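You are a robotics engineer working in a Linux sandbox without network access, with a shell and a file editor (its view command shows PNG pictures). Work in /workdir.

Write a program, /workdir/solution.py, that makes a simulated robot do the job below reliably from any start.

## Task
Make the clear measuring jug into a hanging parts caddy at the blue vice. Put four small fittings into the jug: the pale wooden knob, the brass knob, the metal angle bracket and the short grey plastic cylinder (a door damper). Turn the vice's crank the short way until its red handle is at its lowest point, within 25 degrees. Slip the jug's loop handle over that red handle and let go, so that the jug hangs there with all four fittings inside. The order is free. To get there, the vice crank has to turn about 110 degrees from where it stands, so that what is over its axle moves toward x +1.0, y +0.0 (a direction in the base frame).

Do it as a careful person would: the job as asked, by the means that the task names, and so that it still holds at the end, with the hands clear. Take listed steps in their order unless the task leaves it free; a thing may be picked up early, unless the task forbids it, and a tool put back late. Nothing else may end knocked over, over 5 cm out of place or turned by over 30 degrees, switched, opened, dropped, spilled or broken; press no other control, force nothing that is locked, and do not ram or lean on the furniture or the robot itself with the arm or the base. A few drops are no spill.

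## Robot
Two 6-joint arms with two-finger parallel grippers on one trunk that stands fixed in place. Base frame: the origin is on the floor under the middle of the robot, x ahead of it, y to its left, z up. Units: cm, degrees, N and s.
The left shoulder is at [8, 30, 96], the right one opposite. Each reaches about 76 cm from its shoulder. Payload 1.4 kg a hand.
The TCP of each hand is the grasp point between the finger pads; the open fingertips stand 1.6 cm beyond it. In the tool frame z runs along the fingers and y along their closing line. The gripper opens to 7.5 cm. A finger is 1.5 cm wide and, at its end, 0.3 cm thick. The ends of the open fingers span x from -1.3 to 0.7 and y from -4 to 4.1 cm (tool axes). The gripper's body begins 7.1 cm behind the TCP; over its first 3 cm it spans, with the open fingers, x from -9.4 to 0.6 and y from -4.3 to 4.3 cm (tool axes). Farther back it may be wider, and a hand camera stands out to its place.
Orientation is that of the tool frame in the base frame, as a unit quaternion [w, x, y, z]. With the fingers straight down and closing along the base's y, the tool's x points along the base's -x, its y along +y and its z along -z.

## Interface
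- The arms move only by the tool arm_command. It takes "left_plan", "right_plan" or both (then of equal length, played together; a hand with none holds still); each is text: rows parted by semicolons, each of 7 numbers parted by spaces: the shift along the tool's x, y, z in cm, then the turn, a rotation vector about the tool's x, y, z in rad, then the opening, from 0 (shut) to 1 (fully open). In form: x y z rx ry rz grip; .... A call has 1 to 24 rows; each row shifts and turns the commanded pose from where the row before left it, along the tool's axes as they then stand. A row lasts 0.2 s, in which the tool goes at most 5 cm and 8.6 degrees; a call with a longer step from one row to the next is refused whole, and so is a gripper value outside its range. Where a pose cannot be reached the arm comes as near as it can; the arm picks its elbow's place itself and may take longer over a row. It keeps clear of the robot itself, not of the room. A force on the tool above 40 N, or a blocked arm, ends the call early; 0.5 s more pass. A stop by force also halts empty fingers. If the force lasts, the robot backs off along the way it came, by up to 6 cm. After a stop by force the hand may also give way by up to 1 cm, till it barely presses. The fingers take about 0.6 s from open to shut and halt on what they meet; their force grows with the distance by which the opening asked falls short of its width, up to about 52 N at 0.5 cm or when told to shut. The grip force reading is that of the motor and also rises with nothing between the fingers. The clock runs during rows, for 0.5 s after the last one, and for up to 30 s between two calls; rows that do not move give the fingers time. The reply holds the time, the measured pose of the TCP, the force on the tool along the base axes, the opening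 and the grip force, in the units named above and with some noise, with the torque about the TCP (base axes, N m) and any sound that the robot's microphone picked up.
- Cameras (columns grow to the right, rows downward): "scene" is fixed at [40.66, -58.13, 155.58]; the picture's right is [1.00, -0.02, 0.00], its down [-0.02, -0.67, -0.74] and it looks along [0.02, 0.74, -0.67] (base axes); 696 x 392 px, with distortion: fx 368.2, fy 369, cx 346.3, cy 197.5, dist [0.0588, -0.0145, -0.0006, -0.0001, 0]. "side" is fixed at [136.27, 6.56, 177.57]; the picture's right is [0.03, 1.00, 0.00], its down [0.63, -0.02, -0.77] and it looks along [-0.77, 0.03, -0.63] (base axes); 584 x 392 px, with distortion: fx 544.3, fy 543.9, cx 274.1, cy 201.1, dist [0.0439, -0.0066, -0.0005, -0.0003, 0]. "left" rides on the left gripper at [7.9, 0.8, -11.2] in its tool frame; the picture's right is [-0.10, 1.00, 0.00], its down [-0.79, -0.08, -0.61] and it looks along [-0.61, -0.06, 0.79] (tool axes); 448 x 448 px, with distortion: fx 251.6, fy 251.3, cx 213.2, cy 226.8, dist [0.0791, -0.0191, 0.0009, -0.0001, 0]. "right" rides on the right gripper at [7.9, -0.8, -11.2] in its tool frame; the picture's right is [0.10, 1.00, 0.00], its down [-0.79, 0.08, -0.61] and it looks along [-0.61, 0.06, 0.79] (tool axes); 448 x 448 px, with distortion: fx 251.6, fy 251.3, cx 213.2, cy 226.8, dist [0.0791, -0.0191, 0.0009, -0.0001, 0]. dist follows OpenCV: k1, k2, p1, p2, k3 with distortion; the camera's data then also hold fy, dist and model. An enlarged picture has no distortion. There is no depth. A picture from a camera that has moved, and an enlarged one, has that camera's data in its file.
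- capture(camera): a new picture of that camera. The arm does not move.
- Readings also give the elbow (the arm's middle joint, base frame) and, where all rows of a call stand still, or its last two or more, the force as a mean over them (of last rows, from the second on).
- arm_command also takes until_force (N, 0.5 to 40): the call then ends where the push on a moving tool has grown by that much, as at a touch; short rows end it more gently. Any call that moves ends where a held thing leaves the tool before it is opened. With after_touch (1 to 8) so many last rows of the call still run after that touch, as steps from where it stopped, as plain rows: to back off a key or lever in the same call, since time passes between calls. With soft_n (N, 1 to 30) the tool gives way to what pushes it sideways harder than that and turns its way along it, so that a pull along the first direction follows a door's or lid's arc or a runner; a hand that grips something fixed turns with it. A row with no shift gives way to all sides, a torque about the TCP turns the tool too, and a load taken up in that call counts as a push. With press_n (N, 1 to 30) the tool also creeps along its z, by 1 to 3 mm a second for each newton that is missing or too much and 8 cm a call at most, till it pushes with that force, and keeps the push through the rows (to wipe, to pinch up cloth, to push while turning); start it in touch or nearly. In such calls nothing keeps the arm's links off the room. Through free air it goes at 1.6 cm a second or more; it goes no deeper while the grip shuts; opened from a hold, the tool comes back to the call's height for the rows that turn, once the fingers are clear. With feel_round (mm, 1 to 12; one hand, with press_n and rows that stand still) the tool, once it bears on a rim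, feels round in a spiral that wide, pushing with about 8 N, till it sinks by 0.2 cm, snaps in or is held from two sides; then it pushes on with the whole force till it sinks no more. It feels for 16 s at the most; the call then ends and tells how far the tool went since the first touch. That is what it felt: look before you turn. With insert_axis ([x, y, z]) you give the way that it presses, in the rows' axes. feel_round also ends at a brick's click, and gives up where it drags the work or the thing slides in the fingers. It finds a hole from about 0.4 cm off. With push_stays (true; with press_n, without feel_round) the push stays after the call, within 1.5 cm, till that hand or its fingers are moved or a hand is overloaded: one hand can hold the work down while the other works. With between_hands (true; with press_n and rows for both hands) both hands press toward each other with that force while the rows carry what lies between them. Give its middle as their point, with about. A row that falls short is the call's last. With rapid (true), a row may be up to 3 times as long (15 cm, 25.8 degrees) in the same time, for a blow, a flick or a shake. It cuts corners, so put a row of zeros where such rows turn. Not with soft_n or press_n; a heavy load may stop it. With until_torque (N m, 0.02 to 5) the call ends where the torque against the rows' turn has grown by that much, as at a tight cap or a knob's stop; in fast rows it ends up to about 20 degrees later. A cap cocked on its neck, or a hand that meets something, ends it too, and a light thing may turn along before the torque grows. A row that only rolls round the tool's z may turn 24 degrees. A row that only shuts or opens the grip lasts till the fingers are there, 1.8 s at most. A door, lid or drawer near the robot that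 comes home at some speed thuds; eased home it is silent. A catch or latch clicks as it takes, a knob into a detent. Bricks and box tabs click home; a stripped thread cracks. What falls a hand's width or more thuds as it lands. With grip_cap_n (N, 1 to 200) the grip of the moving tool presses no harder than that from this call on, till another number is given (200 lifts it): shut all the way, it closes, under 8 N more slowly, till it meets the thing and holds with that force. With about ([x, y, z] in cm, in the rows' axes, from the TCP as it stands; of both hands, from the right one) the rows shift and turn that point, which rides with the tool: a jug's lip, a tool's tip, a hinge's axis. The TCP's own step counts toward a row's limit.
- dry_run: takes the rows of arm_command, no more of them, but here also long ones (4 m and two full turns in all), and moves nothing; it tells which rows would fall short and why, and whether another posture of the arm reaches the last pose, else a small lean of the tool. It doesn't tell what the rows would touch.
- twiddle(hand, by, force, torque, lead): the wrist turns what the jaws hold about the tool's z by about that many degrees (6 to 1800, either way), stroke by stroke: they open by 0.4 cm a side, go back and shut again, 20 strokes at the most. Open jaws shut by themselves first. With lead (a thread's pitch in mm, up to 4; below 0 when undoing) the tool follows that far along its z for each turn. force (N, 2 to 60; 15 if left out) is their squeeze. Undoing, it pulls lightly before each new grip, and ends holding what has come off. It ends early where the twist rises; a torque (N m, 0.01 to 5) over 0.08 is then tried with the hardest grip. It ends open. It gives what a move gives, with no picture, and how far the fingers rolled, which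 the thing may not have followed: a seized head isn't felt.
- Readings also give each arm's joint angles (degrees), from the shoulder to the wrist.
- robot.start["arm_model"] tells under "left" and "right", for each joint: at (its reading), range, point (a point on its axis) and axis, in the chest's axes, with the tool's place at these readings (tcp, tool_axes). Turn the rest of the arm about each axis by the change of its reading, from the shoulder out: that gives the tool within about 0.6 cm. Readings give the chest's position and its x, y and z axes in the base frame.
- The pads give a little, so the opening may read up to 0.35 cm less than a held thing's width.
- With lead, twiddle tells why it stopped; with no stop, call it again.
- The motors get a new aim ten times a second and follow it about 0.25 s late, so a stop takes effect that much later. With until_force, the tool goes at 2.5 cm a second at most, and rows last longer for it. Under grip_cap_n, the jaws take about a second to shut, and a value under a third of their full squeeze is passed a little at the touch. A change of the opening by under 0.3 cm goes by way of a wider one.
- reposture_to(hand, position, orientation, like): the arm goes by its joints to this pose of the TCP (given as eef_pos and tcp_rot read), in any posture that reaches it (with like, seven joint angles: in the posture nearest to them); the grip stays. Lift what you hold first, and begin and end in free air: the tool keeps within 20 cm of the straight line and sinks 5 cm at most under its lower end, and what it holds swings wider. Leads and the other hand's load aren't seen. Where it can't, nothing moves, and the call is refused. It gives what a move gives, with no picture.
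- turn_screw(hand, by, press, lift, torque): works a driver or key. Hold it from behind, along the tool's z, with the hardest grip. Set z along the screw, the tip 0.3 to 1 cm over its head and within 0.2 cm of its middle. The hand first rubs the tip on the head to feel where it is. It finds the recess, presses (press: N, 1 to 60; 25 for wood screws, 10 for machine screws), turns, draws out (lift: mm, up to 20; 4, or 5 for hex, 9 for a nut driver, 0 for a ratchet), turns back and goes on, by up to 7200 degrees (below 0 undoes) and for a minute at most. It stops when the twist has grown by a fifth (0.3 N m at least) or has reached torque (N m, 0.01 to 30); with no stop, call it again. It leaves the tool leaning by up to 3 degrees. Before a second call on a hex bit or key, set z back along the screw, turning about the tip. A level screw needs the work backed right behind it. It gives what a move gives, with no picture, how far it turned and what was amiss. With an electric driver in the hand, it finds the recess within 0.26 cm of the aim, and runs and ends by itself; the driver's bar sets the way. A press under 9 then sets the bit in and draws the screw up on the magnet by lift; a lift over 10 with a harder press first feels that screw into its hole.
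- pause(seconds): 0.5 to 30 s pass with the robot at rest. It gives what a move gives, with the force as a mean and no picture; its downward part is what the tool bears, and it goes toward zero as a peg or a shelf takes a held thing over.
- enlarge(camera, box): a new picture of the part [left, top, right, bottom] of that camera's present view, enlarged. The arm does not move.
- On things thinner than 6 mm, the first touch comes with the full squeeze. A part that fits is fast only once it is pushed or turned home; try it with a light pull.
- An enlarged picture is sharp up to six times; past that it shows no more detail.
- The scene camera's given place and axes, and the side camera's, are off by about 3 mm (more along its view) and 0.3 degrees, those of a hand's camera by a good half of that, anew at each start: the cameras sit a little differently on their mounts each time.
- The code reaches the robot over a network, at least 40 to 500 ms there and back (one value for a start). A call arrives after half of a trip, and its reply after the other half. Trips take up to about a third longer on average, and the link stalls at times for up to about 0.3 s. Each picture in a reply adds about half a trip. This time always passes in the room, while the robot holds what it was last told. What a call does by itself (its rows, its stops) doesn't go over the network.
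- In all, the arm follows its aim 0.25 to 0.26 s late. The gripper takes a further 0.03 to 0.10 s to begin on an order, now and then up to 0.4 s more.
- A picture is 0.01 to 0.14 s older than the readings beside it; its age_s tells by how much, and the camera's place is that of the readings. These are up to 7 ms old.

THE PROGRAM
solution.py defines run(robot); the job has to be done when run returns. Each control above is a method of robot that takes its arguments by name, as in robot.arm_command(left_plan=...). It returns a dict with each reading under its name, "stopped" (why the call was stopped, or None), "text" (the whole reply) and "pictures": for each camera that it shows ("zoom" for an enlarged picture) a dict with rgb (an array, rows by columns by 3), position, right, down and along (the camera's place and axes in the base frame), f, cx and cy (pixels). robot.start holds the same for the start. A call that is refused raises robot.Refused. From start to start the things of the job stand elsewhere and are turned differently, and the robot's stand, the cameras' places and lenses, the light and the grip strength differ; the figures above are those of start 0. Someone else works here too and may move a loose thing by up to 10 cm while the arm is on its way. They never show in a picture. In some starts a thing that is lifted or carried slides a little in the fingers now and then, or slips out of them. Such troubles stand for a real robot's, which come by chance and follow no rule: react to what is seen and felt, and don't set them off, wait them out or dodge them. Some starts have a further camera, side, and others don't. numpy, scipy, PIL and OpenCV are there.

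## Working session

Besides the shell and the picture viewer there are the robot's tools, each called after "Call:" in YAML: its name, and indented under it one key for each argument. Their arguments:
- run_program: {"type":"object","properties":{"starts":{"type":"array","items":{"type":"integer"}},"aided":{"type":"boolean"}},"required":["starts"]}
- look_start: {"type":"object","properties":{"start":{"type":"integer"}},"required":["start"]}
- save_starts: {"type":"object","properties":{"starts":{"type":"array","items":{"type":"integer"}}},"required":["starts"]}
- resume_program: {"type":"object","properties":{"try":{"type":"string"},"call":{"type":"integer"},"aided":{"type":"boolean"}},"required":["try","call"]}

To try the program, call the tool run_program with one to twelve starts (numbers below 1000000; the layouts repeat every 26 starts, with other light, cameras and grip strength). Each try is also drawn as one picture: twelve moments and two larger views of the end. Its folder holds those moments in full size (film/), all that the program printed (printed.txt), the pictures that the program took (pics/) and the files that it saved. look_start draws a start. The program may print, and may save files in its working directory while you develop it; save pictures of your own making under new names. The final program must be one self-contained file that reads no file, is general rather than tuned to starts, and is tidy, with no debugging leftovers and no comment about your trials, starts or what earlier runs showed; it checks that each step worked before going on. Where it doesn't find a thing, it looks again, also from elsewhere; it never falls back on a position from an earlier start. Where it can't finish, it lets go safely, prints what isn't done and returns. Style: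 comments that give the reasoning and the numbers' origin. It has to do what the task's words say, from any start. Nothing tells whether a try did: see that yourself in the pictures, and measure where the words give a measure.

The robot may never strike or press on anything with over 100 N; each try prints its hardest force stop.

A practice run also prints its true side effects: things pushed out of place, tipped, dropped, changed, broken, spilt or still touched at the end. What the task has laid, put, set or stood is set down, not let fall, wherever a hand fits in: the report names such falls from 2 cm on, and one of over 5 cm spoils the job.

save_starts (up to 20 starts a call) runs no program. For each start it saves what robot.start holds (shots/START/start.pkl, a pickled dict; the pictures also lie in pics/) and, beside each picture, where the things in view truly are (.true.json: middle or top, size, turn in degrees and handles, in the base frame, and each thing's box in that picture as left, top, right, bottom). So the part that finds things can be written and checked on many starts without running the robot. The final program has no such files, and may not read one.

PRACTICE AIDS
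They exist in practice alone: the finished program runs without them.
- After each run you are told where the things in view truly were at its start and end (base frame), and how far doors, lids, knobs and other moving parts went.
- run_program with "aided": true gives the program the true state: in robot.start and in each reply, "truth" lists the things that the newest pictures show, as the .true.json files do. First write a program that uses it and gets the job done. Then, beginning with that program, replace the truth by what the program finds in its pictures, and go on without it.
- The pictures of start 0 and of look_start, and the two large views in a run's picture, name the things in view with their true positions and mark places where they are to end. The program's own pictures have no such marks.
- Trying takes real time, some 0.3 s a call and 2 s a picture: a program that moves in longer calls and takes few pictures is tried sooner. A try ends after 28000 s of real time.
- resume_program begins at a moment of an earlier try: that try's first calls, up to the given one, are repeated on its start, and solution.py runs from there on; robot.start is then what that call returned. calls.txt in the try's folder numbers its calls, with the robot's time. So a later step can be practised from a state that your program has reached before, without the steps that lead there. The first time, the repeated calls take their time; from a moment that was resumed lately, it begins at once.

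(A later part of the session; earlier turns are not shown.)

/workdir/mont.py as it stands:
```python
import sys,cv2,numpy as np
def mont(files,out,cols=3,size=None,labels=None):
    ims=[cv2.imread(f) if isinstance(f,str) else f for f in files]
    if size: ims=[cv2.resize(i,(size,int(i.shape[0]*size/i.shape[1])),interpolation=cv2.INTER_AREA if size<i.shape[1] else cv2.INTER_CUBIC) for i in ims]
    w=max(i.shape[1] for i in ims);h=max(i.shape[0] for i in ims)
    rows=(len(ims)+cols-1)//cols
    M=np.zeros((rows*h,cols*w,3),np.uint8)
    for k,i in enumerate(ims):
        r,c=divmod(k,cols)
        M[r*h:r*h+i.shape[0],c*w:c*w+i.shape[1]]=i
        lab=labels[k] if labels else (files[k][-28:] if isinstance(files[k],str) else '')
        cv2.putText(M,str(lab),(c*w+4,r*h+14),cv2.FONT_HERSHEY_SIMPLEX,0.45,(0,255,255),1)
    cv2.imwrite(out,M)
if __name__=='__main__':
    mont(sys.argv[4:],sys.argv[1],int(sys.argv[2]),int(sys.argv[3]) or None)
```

```bash
cd /workdir && cat dev/geo.py dev/vz.py && cat summ.py && python3 summ.py | head -80
```

```text
from vz import *
from scipy.spatial import ConvexHull
class Solid:
    def __init__(s,pts,crease=25):
        s.v=np.asarray(pts,float);h=ConvexHull(s.v)
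        s.eq=h.equations[np.unique(np.round(h.equations,4),axis=0,return_index=True)[1]]
        E=[];N=[]
        for i,(tri,nb) in enumerate(zip(h.simplices,h.neighbors)):
            for k in range(3):
                j=nb[k]
                if j>i and h.equations[i,:3]@h.equations[j,:3]<.9995:
                    E.append([tri[(k+1)%3],tri[(k+2)%3]]);N.append([h.equations[i,:3],h.equations[j,:3]])
        s.E=np.array(E);s.N=np.array(N);s.sharp=(s.N[:,0]*s.N[:,1]).sum(1)<math.cos(math.radians(crease))
def box(x0,x1,y0,y1,z0,z1,r=0):
    if not r: return np.array([[x,y,z] for x in (x0,x1) for y in (y0,y1) for z in (z0,z1)])
    return rounded(box(x0+r,x1-r,y0+r,y1-r,z0+r,z1-r),r)
BALL=np.array([unit(v) for v in np.ndindex(3,3,3) for v in [np.array(v)-1] if np.any(v)])
def rounded(P,r): return (np.asarray(P)[:,None]+r*BALL).reshape(-1,3)
def lathe(prof,axis,at=(0,0,0),n=20):
    a=np.arange(n)*2*np.pi/n
    P=np.array([[r*math.cos(t),r*math.sin(t),h] for r,h in prof for t in a])
    return np.roll(P,(axis+1)%3,axis=1)+at
def hidden(P,eye,solids,slack=.08):
    out=np.zeros(len(P),bool);D=eye-P
    for s in solids:
        a=P@s.eq[:,:3].T+s.eq[:,3]+slack;b=D@s.eq[:,:3].T
        t=-a/np.where(np.abs(b)<1e-9,1e-9,b)
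        out|=np.maximum(np.where(b<0,t,-9).max(1),0)<np.minimum(np.where(b>=0,t,9).min(1),1)
    return out
def edges(solids,eye,gap=.5,occl=None):
    out=[]
    for k,s in enumerate(solids):
        A=s.v[s.E[:,0]];B=s.v[s.E[:,1]];f=np.einsum('ijk,ik->ij',s.N,eye-A)>0
        sil=f[:,0]!=f[:,1];use=np.nonzero(sil|(f[:,0]&s.sharp))[0]
        n=np.maximum(1,np.round(np.linalg.norm(B-A,axis=1)[use]/gap)).astype(int)
        e=np.repeat(use,n);t=np.concatenate([(np.arange(m)+.5)/m for m in n])
        P=A[e]+(B-A)[e]*t[:,None];T=(B-A)[e];T/=np.linalg.norm(T,axis=1)[:,None]
        ok=~hidden(P,eye,[o for o in solids if o is not s]+(occl or []))
        out.append(dict(P=P[ok],T=T[ok],sil=sil[e][ok],k=np.full(ok.sum(),k),a=s.E[e,0][ok],b=s.E[e,1][ok],t=t[ok]))
    return {k:np.concatenate([o[k] for o in out]) for k in out[0]}
def campose(p): 
    U,_,Vt=np.linalg.svd(np.array([p['right'],p['down'],p['along']]).T)
    return pose(U@Vt,p['position'])
def pix(p,Pc): return np.stack([p['cx']+p['f']*Pc[...,0]/Pc[...,2],p['cy']+p['f']*Pc[...,1]/Pc[...,2]],-1)
def features(rgb):
    im=cv2.GaussianBlur(rgb.astype(np.float32),(0,0),.8);s=im.sum(2)+30
    return np.dstack([np.log(s),2.5*(im[...,0]-im[...,2])/s,2.5*(2*im[...,1]-im[...,0]-im[...,2])/s])
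def search(F,u,n,rng):
    s=np.arange(-rng-1,rng+2);t=np.stack([-n[:,1],n[:,0]],1);prof=0
    for o in (-1.5,0,1.5):
        m=(u[:,None]+s[None,:,None]*n[:,None]+o*t[:,None]).astype(np.float32)
        prof=prof+cv2.remap(F,m[...,0],m[...,1],cv2.INTER_LINEAR,borderMode=cv2.BORDER_REPLICATE)/3
    g=np.linalg.norm(prof[:,2:]-prof[:,:-2],axis=2);s=s[1:-1]
    pk=np.zeros_like(g);pk[:,1:-1]=g[:,1:-1]*((g[:,1:-1]>=g[:,2:])&(g[:,1:-1]>=g[:,:-2]))
    sc=pk/(pk+.12)*np.exp(-.5*(s/(.7*rng))**2)
    k=np.clip(sc.argmax(1),1,len(s)-2);i=np.arange(len(u))
    den=g[i,k-1]-2*g[i,k]+g[i,k+1]
    off=s[k]+np.clip(.5*(g[i,k-1]-g[i,k+1])/np.minimum(den,-1e-6),-.5,.5)
    return off,np.clip((pk[i,k]-.03)/.1,0,1)
def finger_solids(opening,grow=0):
    out=[]
    for sg in (1,-1):
        y=opening/2
        tip=[[x,sg*(y+t),z] for x,z,ts in ((.7,1.6,(0,.3)),(-.5,1.6,(0,.3)),(.7,-1.2,(.05,.9)),(-3.3,-1.2,(.05,.9))) for t in ts]
        root=[[x,sg*(y+t),z] for x,z,ts in ((.7,-1.2,(.05,.9)),(-3.3,-1.2,(.05,.9)),(.7,-4.7,(.3,2.55)),(-6,-3.6,(.3,2.1)),(-9.4,-4.8,(.3,2.55)),(.7,-6.6,(.3,2.55)),(-9.4,-6.6,(.3,2.55))) for t in ts]
        out+=[tip,root]
    out+=[box(-9.4,.7,-4.3,4.3,-8.2,-5.8),lathe([(2.9,-8),(2.9,-14)],2,(-4.4,0,0),8)]
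    return [Solid(rounded(o,grow) if grow else o) for o in out]
def draw(p,C,S,col=(0,255,0),k=2,im=None):
    if im is None: im=cv2.resize((255*(p['rgb'][:,:,::-1]/255.)**.6).astype(np.uint8),None,fx=k,fy=k,interpolation=cv2.INTER_CUBIC)
    Pc=app(inv(C),S);u=pix(p,Pc[Pc[:,2]>1])
    for x,y in (u+.5)*k-.5: 
        if abs(x)<5000 and abs(y)<5000: cv2.circle(im,(int(round(x)),int(round(y))),1,col,-1)
    return im
VP=dict(bx=6.5,by0=6.9,by1=24.9,bz=1.5,ox=3.3,oy0=10.8,oy1=22.8,oz=8,jx=5.5,fy0=10.9,fy1=16.4,fy2=13,fz0=7.3,jz=12.4,my0=2.7,my1=7.8,my2=6,mz0=6.6,cx0=2.2,cx1=3.3,cy0=2.6,cy1=6.5,cz0=2.5,sx=2.,sy=0.,sz=2.,
 hr=1.4,hy0=-2.7,hy1=-.2,ar=.55,ay=-1.7,wr=1.3,wy0=-2.8,wy1=-.6,wd=4.2,pr=1.2,py0=-9,py1=-2,tx=-15,ty=5.9,tz=2.5,lx=5.,ly0=9.3,ly1=22.3,lz=2.,lr=.75)
def vice_pts(v,turn=70):
    g=type('o',(),v);o=[]
    o.append(box(-g.bx,g.bx,g.by0,g.by1,0,g.bz,.4))
    o.append(box(-g.ox,g.ox,g.oy0,g.oy1,g.bz-.5,g.oz,.6))
    o.append([[x,y,z] for x in(-g.jx,g.jx) for y,z in((g.fy0,g.fz0),(g.fy1,g.fz0),(g.fy2,g.jz),(g.fy0,g.jz))])
    o.append([[x,y,z] for x in(-g.jx,g.jx) for y,z in((g.my0,g.mz0),(g.my1,g.mz0),(g.my1,g.jz),(g.my2,g.jz))])
    o.append(box(g.cx0,g.cx1,g.cy0,g.cy1,g.cz0,7));o.append(box(-g.cx1,-g.cx0,g.cy0,g.cy1,g.cz0,7))
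    o.append(box(-g.sx,g.sx,g.sy,12,5.2-g.sz,5.2+g.sz))
    K=pose(ry(turn),[0,0,5.2])
    o.append(app(K,lathe([(g.hr,g.hy0),(g.hr,g.hy1)],1)))
    o.append(app(K,lathe([(g.ar,-4),(g.ar,6)],2,(0,g.ay,0))))
    o.append(app(K,lathe([(g.wr,g.wy0),(g.wr,g.wy1)],1,(0,0,-g.wd))))
    o.append(app(K,lathe([(g.pr-.3,g.py0),(g.pr,g.py0+.3),(g.pr,g.py1-.3),(g.pr-.3,g.py1)],1,(0,0,6))))
    o.append(box(g.tx,18,g.ty,60,-g.tz,0))
    for x in(-g.lx,g.lx):
        for y in(g.ly0,g.ly1): o.append(lathe([(g.lr,1),(g.lr,g.lz)],2,(x,y,0),6))
    return [np.array(a,float) for a in o]
def vice_solids(v,turn=70):
    return [Solid(a,50) if i not in(2,3) else Solid(a) for i,a in enumerate(vice_pts(v,turn))]
def vice_edges(S,eye,gap=.6):
    e=edges(S,eye,gap);ok=(e['P'][:,0]<17)&(e['P'][:,1]<59)
    return {k:v[ok] for k,v in e.items()}
def delta(x): return pose(rotv(x[3:6]),x[:3])
def observe(p,F,C,e,rng,T=None,fing=None):
    Ci=inv(C);Pc=app(Ci,e['P']);u=pix(p,Pc);t=pix(p,app(Ci,e['P']+.01*e['T']))-u;t/=np.linalg.norm(t,axis=1)[:,None]+1e-12
    n=np.stack([-t[:,1],t[:,0]],1);H,W=F.shape[:2]
    ok=(Pc[:,2]>2)&(u>3).all(1)&(u<[W-4,H-4]).all(1)
    if fing is not None: ok&=~hidden(app(T,Pc),T[:3,3],fing)
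    off,w=search(F,u[ok],n[ok],rng)
    return ok,u[ok]+off[:,None]*n[ok],n[ok],w
def fitcam(p,F,C,S,rngs,T=None,fing=None,sig=(1.5,5)):
    C0=C.copy();x=np.zeros(6);pri=np.array([1/sig[0]]*3+[57.3/sig[1]]*3)
    for rng in rngs:
        C=C0@delta(x);e=vice_edges(S,C[:3,3]);ok,z,n,w=observe(p,F,C,e,rng,T,fing);P=e['P'][ok]
        f=lambda x:((pix(p,app(inv(C0@delta(x)),P))-z)*n).sum(1)
        sc=max(rng/4,.7)
        for it in range(4):
            r=f(x);Jm=np.stack([(f(x+1e-4*d)-r)/1e-4 for d in np.eye(6)],1);W=w/(1+(r/sc)**2)/sc**2/8
            x=x-np.linalg.solve(Jm.T@(Jm*W[:,None])+np.diag(pri**2),Jm.T@(W*r)+pri**2*x)
    return C0@delta(x),(w*(np.abs(f(x))<1.2)).sum()/max(len(w),1)
import sys,json,pickle,cv2,numpy as np
sys.path.insert(0,'/workdir');sys.path.insert(0,'/workdir/dev')
from kin import *
from mont import mont
np.set_printoptions(precision=2,suppress=True,linewidth=170)
def loadpic(f):
    p=json.load(open(f[:-4]+'.json'));p={k:(np.array(v) if isinstance(v,list) else v) for k,v in p.items()}
    p['rgb']=cv2.imread(f)[:,:,::-1].copy();return p
def project(p,P):
    d=np.asarray(P,float)-p['position'];z=d@p['along'];x=(d@p['right'])/z;y=(d@p['down'])/z
    if 'dist' in p:
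        k1,k2,p1,p2,k3=p['dist'];r=x*x+y*y;f=1+r*(k1+r*(k2+r*k3))
        x,y=x*f+2*p1*x*y+p2*(r+2*x*x),y*f+p1*(r+2*y*y)+2*p2*x*y
    return np.stack([p['cx']+p['f']*x,p['cy']+p.get('fy',p['f'])*y],-1)
def rectify(p,o,eu,ev,ur,vr,k=30,gamma=1,grid=True):
    u=np.arange(ur[0],ur[1],1/k);v=np.arange(vr[1],vr[0],-1/k)
    P=np.asarray(o)+u[None,:,None]*np.asarray(eu)+v[:,None,None]*np.asarray(ev)
    m=project(p,P).astype(np.float32)
    im=cv2.remap(p['rgb'][:,:,::-1].copy(),m[...,0],m[...,1],cv2.INTER_CUBIC)
    im=(255*(im/255.)**gamma).astype(np.uint8)
    if grid:
      for a in range(int(np.ceil(ur[0])),int(ur[1])+1):
        for b in range(int(np.ceil(vr[0])),int(vr[1])+1):
            x=int(round((a-ur[0])*k));y=int(round((vr[1]-b)*k))
            cv2.circle(im,(x,y),2 if a%5==0 and b%5==0 else 1,(0,0,255) if a==0 or b==0 else (0,255,0),-1)
            if b==int(np.ceil(vr[0]))+1 and a%2==0: cv2.putText(im,str(a),(x-6,y+14),0,.4,(255,255,0))
            if a==int(np.ceil(ur[0])) and b%2==0: cv2.putText(im,str(b),(x+4,y+4),0,.4,(255,255,0))
    return im
def meas(r,h): return pose(quatm(r[h+'_tcp_rot']),r[h+'_eef_pos'])
def loadrun(d):
    return pickle.load(open(f'/workdir/runs/{d}/log.pkl','rb'))
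def getz(L,tag):
    return [l['pics']['zoom'] for l in L if l['tag']==tag]
def startof(L): return [l for l in L if l['tag']=='start'][0]
import pickle,json,sys,glob,numpy as np
for s in range(40):
    d=pickle.load(open(f'shots/{s}/start.pkl','rb'))
    T={}
    for c in ['scene','side','left','right']:
        try:
            th=json.load(open(f'shots/{s}/pics/000_{c}.true.json'))['things']
        except Exception as e: continue
        for t in th:
            T[(t['name'],tuple(t['centre']))]=t
    print('---',s,list(d['pictures']),'L',d['left_eef_pos'],'R',d['right_eef_pos'],'chest',d['chest position'], 'scene',d['pictures']['scene']['position'],round(d['pictures']['scene']['f']))
    if s<28:
      print('   ',' | '.join(f"{t['name'].split()[-1]} {t['centre']} {t.get('yaw',t.get('now'))}"+(f" sz{t['size']}" if s<3 and 'size' in t else '')+(f" h{t['handles']}" if 'handles' in t else '')+(f" piv{t['pivot']} ax{t['axis']}" if 'pivot' in t else '') for t in sorted(T.values(),key=lambda t:t['name'])))
--- 0 ['scene', 'right', 'left', 'side'] L [30.7, 29.88, 88.55] R [39.77, -30.06, 88.43] chest [0.0, -0.02, 95.99] scene [ 40.66 -58.13 155.58] 368
    bracket [45.1, 9.2, 88.0] -166.0 sz[4.0, 3.0, 4.0] | damper [43.9, 14.6, 86.7] -180.0 sz[6.2, 1.6, 1.4] | knob [43.5, 0.8, 87.3] -16.0 sz[3.4, 3.4, 2.6] | knob [42.7, 18.6, 87.3] 93.0 sz[3.4, 3.4, 2.6] | jug [55.4, 37.0, 93.2] -50.0 sz[17.3, 12.0, 14.5] h[[60.6, 30.8, 94.0]] | crank [57.4, -10.1, 91.7] 70.0 h[[61.6, -12.7, 93.3]] piv[56.0, -7.2, 91.2] ax[0.0, 1.0, 0.0] | jaw [56.0, -1.1, 95.4] 0.16
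--- 1 ['scene', 'right', 'left', 'side'] L [39.92, 30.28, 88.63] R [39.84, -30.05, 88.45] chest [0.0, 0.01, 96.01] scene [106.53  12.7  171.12] 515
    bracket [49.8, 15.4, 88.0] 122.0 sz[4.0, 3.0, 4.0] | damper [48.9, 19.9, 86.7] -180.0 sz[6.2, 1.6, 1.4] | knob [50.5, 6.3, 87.3] -99.0 sz[3.4, 3.4, 2.6] | knob [61.4, 27.0, 87.3] -66.0 sz[3.4, 3.4, 2.6] | jug [59.7, 48.4, 93.2] 75.0 sz[17.3, 12.0, 14.5] h[[61.8, 56.2, 94.0]] | crank [62.4, -5.1, 91.7] 70.0 h[[66.6, -7.7, 93.3]] piv[61.0, -2.2, 91.2] ax[0.0, 1.0, 0.0] | jaw [61.0, 3.9, 95.4] 0.16
--- 2 ['scene', 'right', 'left', 'side'] L [39.87, 30.07, 88.53] R [39.43, -30.09, 88.45] chest [-0.0, -0.0, 95.99] scene [ 40.61 -78.8  185.93] 515
    bracket [47.9, 14.6, 88.0] -43.0 sz[4.0, 3.0, 4.0] | damper [48.3, 24.7, 86.7] -118.0 sz[6.2, 1.6, 1.4] | knob [47.8, 7.0, 87.3] 4.0 sz[3.4, 3.4, 2.6] | knob [56.1, 25.8, 87.3] 170.0 sz[3.4, 3.4, 2.6] | jug [60.1, 40.2, 93.2] 26.0 sz[17.3, 12.0, 14.5] h[[67.3, 43.7, 94.0]] | crank [62.4, -5.1, 91.7] 70.0 h[[66.6, -7.7, 93.3]] piv[61.0, -2.2, 91.2] ax[0.0, 1.0, 0.0] | jaw [61.0, 3.9, 95.4] 0.16
--- 3 ['scene', 'right', 'left', 'side'] L [39.69, 30.32, 88.47] R [39.84, -30.25, 88.43] chest [-0.0, -0.01, 95.99] scene [170.05   4.33 191.71] 515
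    bracket [42.9, 9.6, 88.0] -29.0 | damper [43.9, 15.3, 86.7] -180.0 | knob [46.0, 3.5, 87.3] 73.0 | knob [43.5, 20.1, 87.3] 90.0 | jug [57.3, 27.8, 93.2] -115.0 h[[53.9, 20.5, 94.0]] | crank [57.4, -10.1, 91.7] 70.0 h[[61.6, -12.7, 93.3]] piv[56.0, -7.2, 91.2] ax[0.0, 1.0, 0.0] | jaw [56.0, -1.1, 95.4] 0.16
--- 4 ['scene', 'right', 'left', 'side'] L [18.61, 62.43, 88.71] R [39.8, -30.27, 88.44] chest [0.02, 0.0, 96.01] scene [  8.11  81.32 180.8 ] 422
    bracket [39.0, 55.5, 88.0] -4.0 | damper [38.4, 47.4, 86.7] -112.0 | knob [41.8, 39.7, 87.3] -34.0 | knob [48.5, 58.3, 87.3] 76.0 | jug [44.8, 71.2, 93.2] 22.0 h[[52.2, 74.2, 94.0]] | crank [52.4, 24.9, 91.7] 70.0 h[[56.6, 22.3, 93.3]] piv[51.0, 27.8, 91.2] ax[0.0, 1.0, 0.0] | jaw [51.0, 33.9, 95.4] 0.16
--- 5 ['scene', 'right', 'left', 'side'] L [39.7, 30.0, 88.57] R [39.68, -30.08, 88.43] chest [-0.01, -0.0, 96.01] scene [ 41.69 -44.14 169.28] 404
    bracket [51.3, 12.1, 88.0] 73.0 | handle [70.3, 22.0, 69.5] 33.0 | damper [50.0, 16.7, 86.7] -180.0 | knob [49.6, 6.0, 87.3] 90.0 | knob [49.6, 21.5, 87.3] 90.0 | jug [65.3, 33.5, 93.2] 15.0 h[[73.1, 35.6, 94.0]] | crank [62.4, -5.1, 91.7] 70.0 h[[66.6, -7.7, 93.3]] piv[61.0, -2.2, 91.2] ax[0.0, 1.0, 0.0] | jaw [61.0, 3.9, 95.4] 0.16
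--- 6 ['scene', 'right', 'left', 'side'] L [18.64, 62.46, 88.82] R [39.57, -30.01, 88.46] chest [0.01, 0.0, 96.01] scene [103.15  44.69 176.21] 515
    bracket [39.0, 46.4, 88.0] 90.0 | damper [40.1, 51.9, 86.7] 178.0 | knob [41.5, 35.9, 87.3] 57.0 | knob [38.5, 56.4, 87.3] 90.0 | jug [52.9, 65.9, 93.2] -139.0 h[[46.9, 60.6, 94.0]] | crank [52.4, 24.9, 91.7] 70.0 h[[56.6, 22.3, 93.3]] piv[51.0, 27.8, 91.2] ax[0.0, 1.0, 0.0] | jaw [51.0, 33.9, 95.4] 0.16
--- 7 ['scene', 'right', 'left', 'side'] L [30.44, 29.98, 88.48] R [39.79, -30.07, 88.46] chest [-0.01, -0.01, 96.01] scene [ 78.53 -67.45 186.43] 515
    bracket [43.6, 6.7, 88.0] -133.0 | damper [45.3, 11.7, 86.7] -180.0 | knob [44.9, 1.0, 87.3] 90.0 | knob [45.6, 17.8, 87.3] 7.0 | jug [52.4, 31.7, 93.2] -123.0 h[[48.0, 25.0, 94.0]] | crank [57.4, -10.1, 91.7] 70.0 h[[61.6, -12.7, 93.3]] piv[56.0, -7.2, 91.2] ax[0.0, 1.0, 0.0] | jaw [56.0, -1.1, 95.4] 0.16
--- 8 ['scene', 'right', 'left', 'side'] L [39.83, 29.91, 88.62] R [39.82, -29.83, 88.48] chest [-0.01, 0.0, 95.98] scene [118.61 -16.43 201.17] 515
    bracket [48.0, -3.5, 88.0] -74.0 | damper [48.9, 1.0, 86.7] -180.0 | knob [48.1, -14.3, 87.3] -165.0 | knob [48.5, 5.8, 87.3] 90.0 | jug [56.0, 25.9, 93.2] -71.0 h[[58.6, 18.3, 94.0]] | crank [62.4, -25.1, 91.7] 70.0 h[[66.6, -27.7, 93.3]] piv[61.0, -22.2, 91.2] ax[0.0, 1.0, 0.0] | jaw [61.0, -16.1, 95.4] 0.16
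--- 9 ['scene', 'right', 'left', 'side'] L [30.7, 30.04, 88.48] R [39.84, -29.93, 88.44] chest [-0.0, 0.01, 95.99] scene [ 99.3   19.36 164.48] 515
    bracket [45.7, 11.2, 88.0] 160.0 | handle [65.3, 17.0, 69.5] 33.0 | damper [43.9, 15.7, 86.7] -180.0 | knob [41.9, 1.9, 87.3] 139.0 | knob [48.9, 21.8, 87.3] 66.0 | jug [49.7, 39.9, 93.2] -59.0 h[[53.9, 33.0, 94.0]] | crank [57.4, -10.1, 91.7] 70.0 h[[61.6, -12.7, 93.3]] piv[56.0, -7.2, 91.2] ax[0.0, 1.0, 0.0] | jaw [56.0, -1.1, 95.4] 0.16
--- 10 ['scene', 'right', 'left', 'side'] L [39.73, 29.85, 88.55] R [39.73, -30.03, 88.45] chest [0.0, 0.01, 96.01] scene [107.75  23.46 160.34] 515
    bracket [50.3, 17.8, 88.0] 40.0 | damper [48.9, 22.5, 86.7] -180.0 | knob [46.8, 11.9, 87.3] 74.0 | knob [58.2, 25.9, 87.3] -57.0 | jug [58.6, 39.7, 93.2] -73.0 h[[61.0, 32.0, 94.0]] | crank [62.4, -5.1, 91.7] 70.0 h[[66.6, -7.7, 93.3]] piv[61.0, -2.2, 91.2] ax[0.0, 1.0, 0.0] | jaw [61.0, 3.9, 95.4] 0.16
--- 11 ['scene', 'right', 'left', 'side'] L [39.61, 29.76, 88.57] R [39.78, -30.11, 88.45] chest [0.0, 0.0, 96.0] scene [104.53  14.15 162.7 ] 515
    bracket [49.0, 5.5, 88.0] 90.0 | handle [70.3, 12.0, 69.5] 33.0 | damper [54.8, 15.7, 86.7] -174.0 | knob [51.1, -4.5, 87.3] 167.0 | knob [48.1, 10.5, 87.3] -178.0 | jug [59.5, 28.2, 93.2] 162.0 h[[51.9, 30.7, 94.0]] | crank [62.4, -15.1, 91.7] 70.0 h[[66.6, -17.7, 93.3]] piv[61.0, -12.2, 91.2] ax[0.0, 1.0, 0.0] | jaw [61.0, -6.1, 95.4] 0.16
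--- 12 ['scene', 'right', 'left', 'side'] L [39.66, 30.3, 88.54] R [39.74, -29.77, 88.43] chest [-0.0, -0.01, 96.02] scene [100.41   6.74 167.6 ] 511
    bracket [48.2, 16.2, 88.0] -48.0 | damper [48.9, 21.3, 86.7] -180.0 | knob [50.2, 7.5, 87.3] -64.0 | knob [47.7, 26.9, 87.3] -42.0 | jug [60.8, 34.7, 93.2] -64.0 h[[64.3, 27.4, 94.0]] | crank [62.4, -5.1, 91.7] 70.0 h[[66.6, -7.7, 93.3]] piv[61.0, -2.2, 91.2] ax[0.0, 1.0, 0.0] | jaw [61.0, 3.9, 95.4] 0.16
--- 13 ['scene', 'right', 'left', 'side'] L [30.53, 30.02, 88.5] R [39.64, -30.01, 88.46] chest [0.0, 0.0, 96.0] scene [  2.93  97.99 176.75] 412
    bracket [34.8, 57.1, 88.0] 169.0 | damper [43.3, 65.9, 86.7] -166.0 | knob [36.2, 45.9, 87.3] 17.0 | knob [33.5, 66.5, 87.3] 90.0 | jug [36.9, 80.2, 93.2] 107.0 h[[34.6, 87.9, 94.0]] | crank [47.4, 34.9, 91.7] 70.0 h[[51.6, 32.3, 93.3]] piv[46.0, 37.8, 91.2] ax[0.0, 1.0, 0.0] | jaw [46.0, 43.9, 95.4] 0.16
--- 14 ['scene', 'right', 'left', 'side'] L [39.68, 29.97, 89.66] R [39.76, -29.98, 88.43] chest [-0.0, 0.01, 95.99] scene [104.82  16.46 164.16] 515
    bracket [49.5, 14.0, 88.0] -97.0 | handle [70.3, 22.0, 69.5] 33.0 | damper [48.9, 19.7, 86.7] -180.0 | knob [50.6, 8.1, 87.3] 1.0 | knob [48.5, 23.6, 87.3] -172.0 | jug [61.1, 38.2, 93.2] -4.0 h[[69.1, 37.6, 94.0]] | crank [62.4, -5.1, 91.7] 70.0 h[[66.6, -7.7, 93.3]] piv[61.0, -2.2, 91.2] ax[0.0, 1.0, 0.0] | jaw [61.0, 3.9, 95.4] 0.16
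--- 15 ['scene', 'right', 'left', 'side'] L [30.48, 30.01, 88.65] R [39.75, -30.36, 88.41] chest [-0.0, 0.0, 95.99] scene [ 48.17 -65.61 152.05] 365
    bracket [47.9, 8.1, 88.0] 131.0 | damper [55.6, 15.1, 86.7] 3.0 | knob [48.5, 0.1, 87.3] 14.0 | knob [53.3, 19.8, 87.3] 130.0 | jug [55.1, 35.9, 93.2] 59.0 h[[59.2, 42.7, 94.0]] | crank [62.4, -15.1, 91.7] 70.0 h[[66.6, -17.7, 93.3]] piv[61.0, -12.2, 91.2] ax[0.0, 1.0, 0.0] | jaw [61.0, -6.1, 95.4] 0.16
--- 16 ['scene', 'right', 'left', 'side'] L [39.72, 29.97, 88.55] R [39.74, -30.24, 88.42] chest [-0.01, -0.01, 96.0] scene [ 49.18  67.77 162.63] 481
    bracket [55.6, 14.3, 88.0] -73.0 | handle [73.8, 16.2, 69.5] -134.0 | damper [58.5, 17.6, 86.7] 135.0 | knob [51.4, 9.3, 87.3] 119.0 | knob [61.6, 21.3, 87.3] 45.0 | jug [75.3, 25.5, 93.2] -56.0 h[[79.9, 18.9, 94.0]] | crank [51.1, -8.8, 91.7] 70.0 h[[52.3, -13.7, 93.3]] piv[52.2, -5.8, 91.2] ax[0.71, 0.71, 0.0] | jaw [56.5, -1.5, 95.4] 0.16
--- 17 ['scene', 'right', 'left', 'side'] L [39.85, 29.96, 88.49] R [39.76, -30.07, 88.46] chest [0.02, -0.02, 95.99] scene [102.25  -1.75 168.52] 510
    bracket [49.0, 14.0, 88.0] 90.0 | damper [48.9, 19.2, 86.7] -180.0 | knob [50.2, 8.6, 87.3] 112.0 | knob [48.5, 24.0, 87.3] 90.0 | jug [66.7, 36.9, 93.2] -3.0 h[[74.7, 36.6, 94.0]] | crank [62.4, -5.1, 91.7] 70.0 h[[66.6, -7.7, 93.3]] piv[61.0, -2.2, 91.2] ax[0.0, 1.0, 0.0] | jaw [61.0, 3.9, 95.4] 0.16
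--- 18 ['scene', 'right', 'left', 'side'] L [30.59, 30.03, 88.58] R [39.81, -30.11, 88.45] chest [0.02, 0.0, 96.02] scene [107.23  17.19 159.74] 515
    bracket [50.5, 22.4, 88.0] -72.0 | damper [42.3, 16.2, 86.7] -159.0 | knob [46.5, 0.9, 87.3] 84.0 | knob [43.5, 21.0, 87.3] 90.0 | jug [47.6, 42.4, 93.2] 157.0 h[[40.2, 45.5, 94.0]] | crank [57.4, -10.1, 91.7] 70.0 h[[61.6, -12.7, 93.3]] piv[56.0, -7.2, 91.2] ax[0.0, 1.0, 0.0] | jaw [56.0, -1.1, 95.4] 0.16
--- 19 ['scene', 'right', 'left', 'side'] L [39.89, 29.72, 88.56] R [39.84, -29.93, 88.44] chest [-0.01, -0.01, 96.0] scene [102.72  10.15 163.1 ] 481
    bracket [49.0, 14.5, 88.0] 90.0 | damper [48.9, 19.7, 86.7] -180.0 | knob [51.0, 6.2, 87.3] -52.0 | knob [48.5, 24.5, 87.3] 90.0 | jug [65.1, 28.6, 93.2] -9.0 h[[73.1, 27.4, 94.0]] | crank [62.4, -5.1, 91.7] 70.0 h[[66.6, -7.7, 93.3]] piv[61.0, -2.2, 91.2] ax[0.0, 1.0, 0.0] | jaw [61.0, 3.9, 95.4] 0.16
--- 20 ['scene', 'right', 'left', 'side'] L [39.93, 30.08, 88.52] R [39.87, -29.96, 88.45] chest [-0.01, -0.0, 96.01] scene [ 55.45 -46.4  168.88] 372
    bracket [48.4, 18.9, 88.0] -125.0 | damper [51.6, 23.9, 86.7] -180.0 | knob [50.7, 10.8, 87.3] 165.0 | knob [57.1, 30.7, 87.3] -117.0 | jug [62.9, 43.3, 93.2] 11.0 h[[70.8, 44.9, 94.0]] | crank [62.4, -5.1, 91.7] 70.0 h[[66.6, -7.7, 93.3]] piv[61.0, -2.2, 91.2] ax[0.0, 1.0, 0.0] | jaw [61.0, 3.9, 95.4] 0.16
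--- 21 ['scene', 'right', 'left', 'side'] L [39.75, 29.95, 88.5] R [39.81, -30.09, 88.45] chest [0.01, 0.01, 96.0] scene [114.6   49.02 196.85] 515
    bracket [49.6, 15.3, 88.0] 5.0 | damper [52.5, 22.2, 86.7] -91.0 | knob [50.2, 10.6, 87.3] -179.0 | knob [57.2, 27.3, 87.3] 60.0 | jug [61.1, 40.3, 93.2] -153.0 h[[54.0, 36.7, 94.0]] | crank [62.4, -5.1, 91.7] 70.0 h[[66.6, -7.7, 93.3]] piv[61.0, -2.2, 91.2] ax[0.0, 1.0, 0.0] | jaw [61.0, 3.9, 95.4] 0.16
--- 22 ['scene', 'right', 'left', 'side'] L [39.62, 30.3, 88.86] R [39.82, -29.97, 88.47] chest [-0.01, 0.01, 96.0] scene [122.52  51.03 185.32] 515
    bracket [49.0, 14.7, 88.0] 90.0 | damper [52.0, 23.9, 86.7] -110.0 | knob [49.8, 9.2, 87.3] 65.0 | knob [48.2, 31.8, 87.3] 54.0 | jug [60.3, 38.1, 93.2] -85.0 h[[61.0, 30.1, 94.0]] | crank [62.4, -5.1, 91.7] 70.0 h[[66.6, -7.7, 93.3]] piv[61.0, -2.2, 91.2] ax[0.0, 1.0, 0.0] | jaw [61.0, 3.9, 95.4] 0.16
--- 23 ['scene', 'right', 'left', 'side'] L [39.9, 29.88, 88.51] R [39.8, -29.97, 88.43] chest [0.01, -0.01, 96.0] scene [147.85  15.59 168.46] 515
    bracket [48.3, 15.4, 88.0] 73.0 | damper [48.9, 20.7, 86.7] -180.0 | knob [50.4, 6.6, 87.3] 165.0 | knob [48.5, 25.5, 87.3] 90.0 | jug [54.9, 40.8, 93.2] 149.0 h[[48.0, 45.0, 94.0]] | crank [62.4, -5.1, 91.7] 70.0 h[[66.6, -7.7, 93.3]] piv[61.0, -2.2, 91.2] ax[0.0, 1.0, 0.0] | jaw [61.0, 3.9, 95.4] 0.16
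--- 24 ['scene', 'right', 'left', 'side'] L [39.68, 29.96, 88.51] R [39.74, -29.96, 88.42] chest [0.01, -0.0, 96.0] scene [ 99.68   4.38 163.42] 511
    bracket [46.2, 9.0, 88.0] -110.0 | damper [45.0, 14.8, 86.7] -174.0 | knob [43.4, 1.3, 87.3] 153.0 | knob [45.7, 31.4, 87.3] -157.0 | jug [60.7, 29.9, 93.2] 57.0 h[[65.0, 36.7, 94.0]] | crank [57.4, -10.1, 91.7] 70.0 h[[61.6, -12.7, 93.3]] piv[56.0, -7.2, 91.2] ax[0.0, 1.0, 0.0] | jaw [56.0, -1.1, 95.4] 0.16
--- 25 ['scene', 'right', 'left', 'side'] L [39.33, 29.95, 89.22] R [39.65, -30.07, 88.44] chest [-0.02, -0.01, 96.01] scene [ 58.47 -87.79 175.16] 515
    bracket [49.0, 15.3, 88.0] 90.0 | damper [47.3, 20.4, 86.7] -168.0 | knob [50.1, 7.0, 87.3] 17.0 | knob [48.5, 25.3, 87.3] 90.0 | jug [66.5, 29.1, 93.2] -10.0 h[[74.4, 27.7, 94.0]] | crank [62.4, -5.1, 91.7] 70.0 h[[66.6, -7.7, 93.3]] piv[61.0, -2.2, 91.2] ax[0.0, 1.0, 0.0] | jaw [61.0, 3.9, 95.4] 0.16
--- 26 ['scene', 'right', 'left', 'side'] L [30.69, 30.28, 88.55] R [39.8, -29.73, 88.44] chest [-0.01, -0.0, 96.03] scene [125.43 -70.4  213.97] 515
    bracket [45.1, 9.2, 88.0] -166.0 | damper [43.9, 14.6, 86.7] -180.0 | knob [43.5, 0.8, 87.3] -16.0 | knob [42.7, 18.6, 87.3] 93.0 | jug [55.4, 37.0, 93.2] -50.0 h[[60.6, 30.8, 94.0]] | crank [57.4, -10.1, 91.7] 70.0 h[[61.6, -12.7, 93.3]] piv[56.0, -7.2, 91.2] ax[0.0, 1.0, 0.0] | jaw [56.0, -1.1, 95.4] 0.16
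--- 27 ['scene', 'right', 'left', 'side'] L [39.91, 29.99, 88.58] R [39.85, -29.95, 88.45] chest [0.01, -0.01, 95.99] scene [150.69  18.84 173.8 ] 515
    bracket [49.8, 15.4, 88.0] 122.0 | damper [48.9, 19.9, 86.7] -180.0 | knob [50.5, 6.3, 87.3] -99.0 | knob [61.4, 27.0, 87.3] -66.0 | jug [59.7, 48.4, 93.2] 75.0 h[[61.8, 56.2, 94.0]] | crank [62.4, -5.1, 91.7] 70.0 h[[66.6, -7.7, 93.3]] piv[61.0, -2.2, 91.2] ax[0.0, 1.0, 0.0] | jaw [61.0, 3.9, 95.4] 0.16
--- 28 ['scene', 'right', 'left', 'side'] L [39.86, 30.1, 88.48] R [39.39, -30.28, 88.45] chest [-0.0, 0.01, 96.01] scene [ 99.86  51.92 156.83] 515
--- 29 ['scene', 'right', 'left', 'side'] L [39.67, 29.78, 88.45] R [39.83, -30.05, 88.44] chest [0.0, 0.02, 96.01] scene [103.29   6.57 155.24] 515
--- 30 ['scene', 'right', 'left', 'side'] L [18.63, 62.47, 88.74] R [39.76, -30.01, 88.47] chest [-0.01, 0.0, 95.98] scene [ 83.02  85.22 169.7 ] 515
--- 31 ['scene', 'right', 'left', 'side'] L [39.68, 30.06, 88.51] R [39.7, -30.16, 88.42] chest [-0.01, 0.0, 95.99] scene [ 20.23 -39.4  166.58] 463
--- 32 ['scene', 'right', 'left', 'side'] L [18.66, 62.45, 88.74] R [39.6, -30.05, 88.47] chest [-0.01, -0.02, 96.0] scene [ 19.31  82.5  178.66] 441
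--- 33 ['scene', 'right', 'left', 'side'] L [30.49, 29.79, 88.49] R [39.82, -29.93, 88.45] chest [-0.0, -0.01, 95.99] scene [ 96.08  18.3  163.02] 515
--- 34 ['scene', 'right', 'left', 'side'] L [39.87, 29.95, 88.6] R [39.81, -30.29, 88.45] chest [-0.01, 0.01, 96.0] scene [109.05   0.72 164.35] 515
--- 35 ['scene', 'right', 'left', 'side'] L [30.72, 29.8, 88.53] R [39.82, -30.04, 88.46] chest [-0.01, -0.0, 95.99] scene [ 98.31  19.51 165.46] 515
--- 36 ['scene', 'right', 'left', 'side'] L [39.75, 29.94, 88.53] R [39.75, -30.1, 88.43] chest [-0.02, -0.01, 96.0] scene [119.88  27.23 196.49] 515
--- 37 ['scene', 'right', 'left', 'side'] L [39.62, 30.09, 88.6] R [39.77, -30.28, 88.47] chest [-0.0, -0.01, 96.0] scene [ 56.88 -60.55 156.5 ] 364
--- 38 ['scene', 'right', 'left', 'side'] L [39.6, 29.88, 88.5] R [39.72, -29.95, 88.45] chest [-0.02, 0.02, 96.01] scene [149.42  -2.53 163.16] 515
--- 39 ['scene', 'right', 'left', 'side'] L [30.58, 29.97, 88.46] R [39.68, -30.29, 88.45] chest [0.0, 0.01, 96.0] scene [-31.29  88.9  159.72] 515
```

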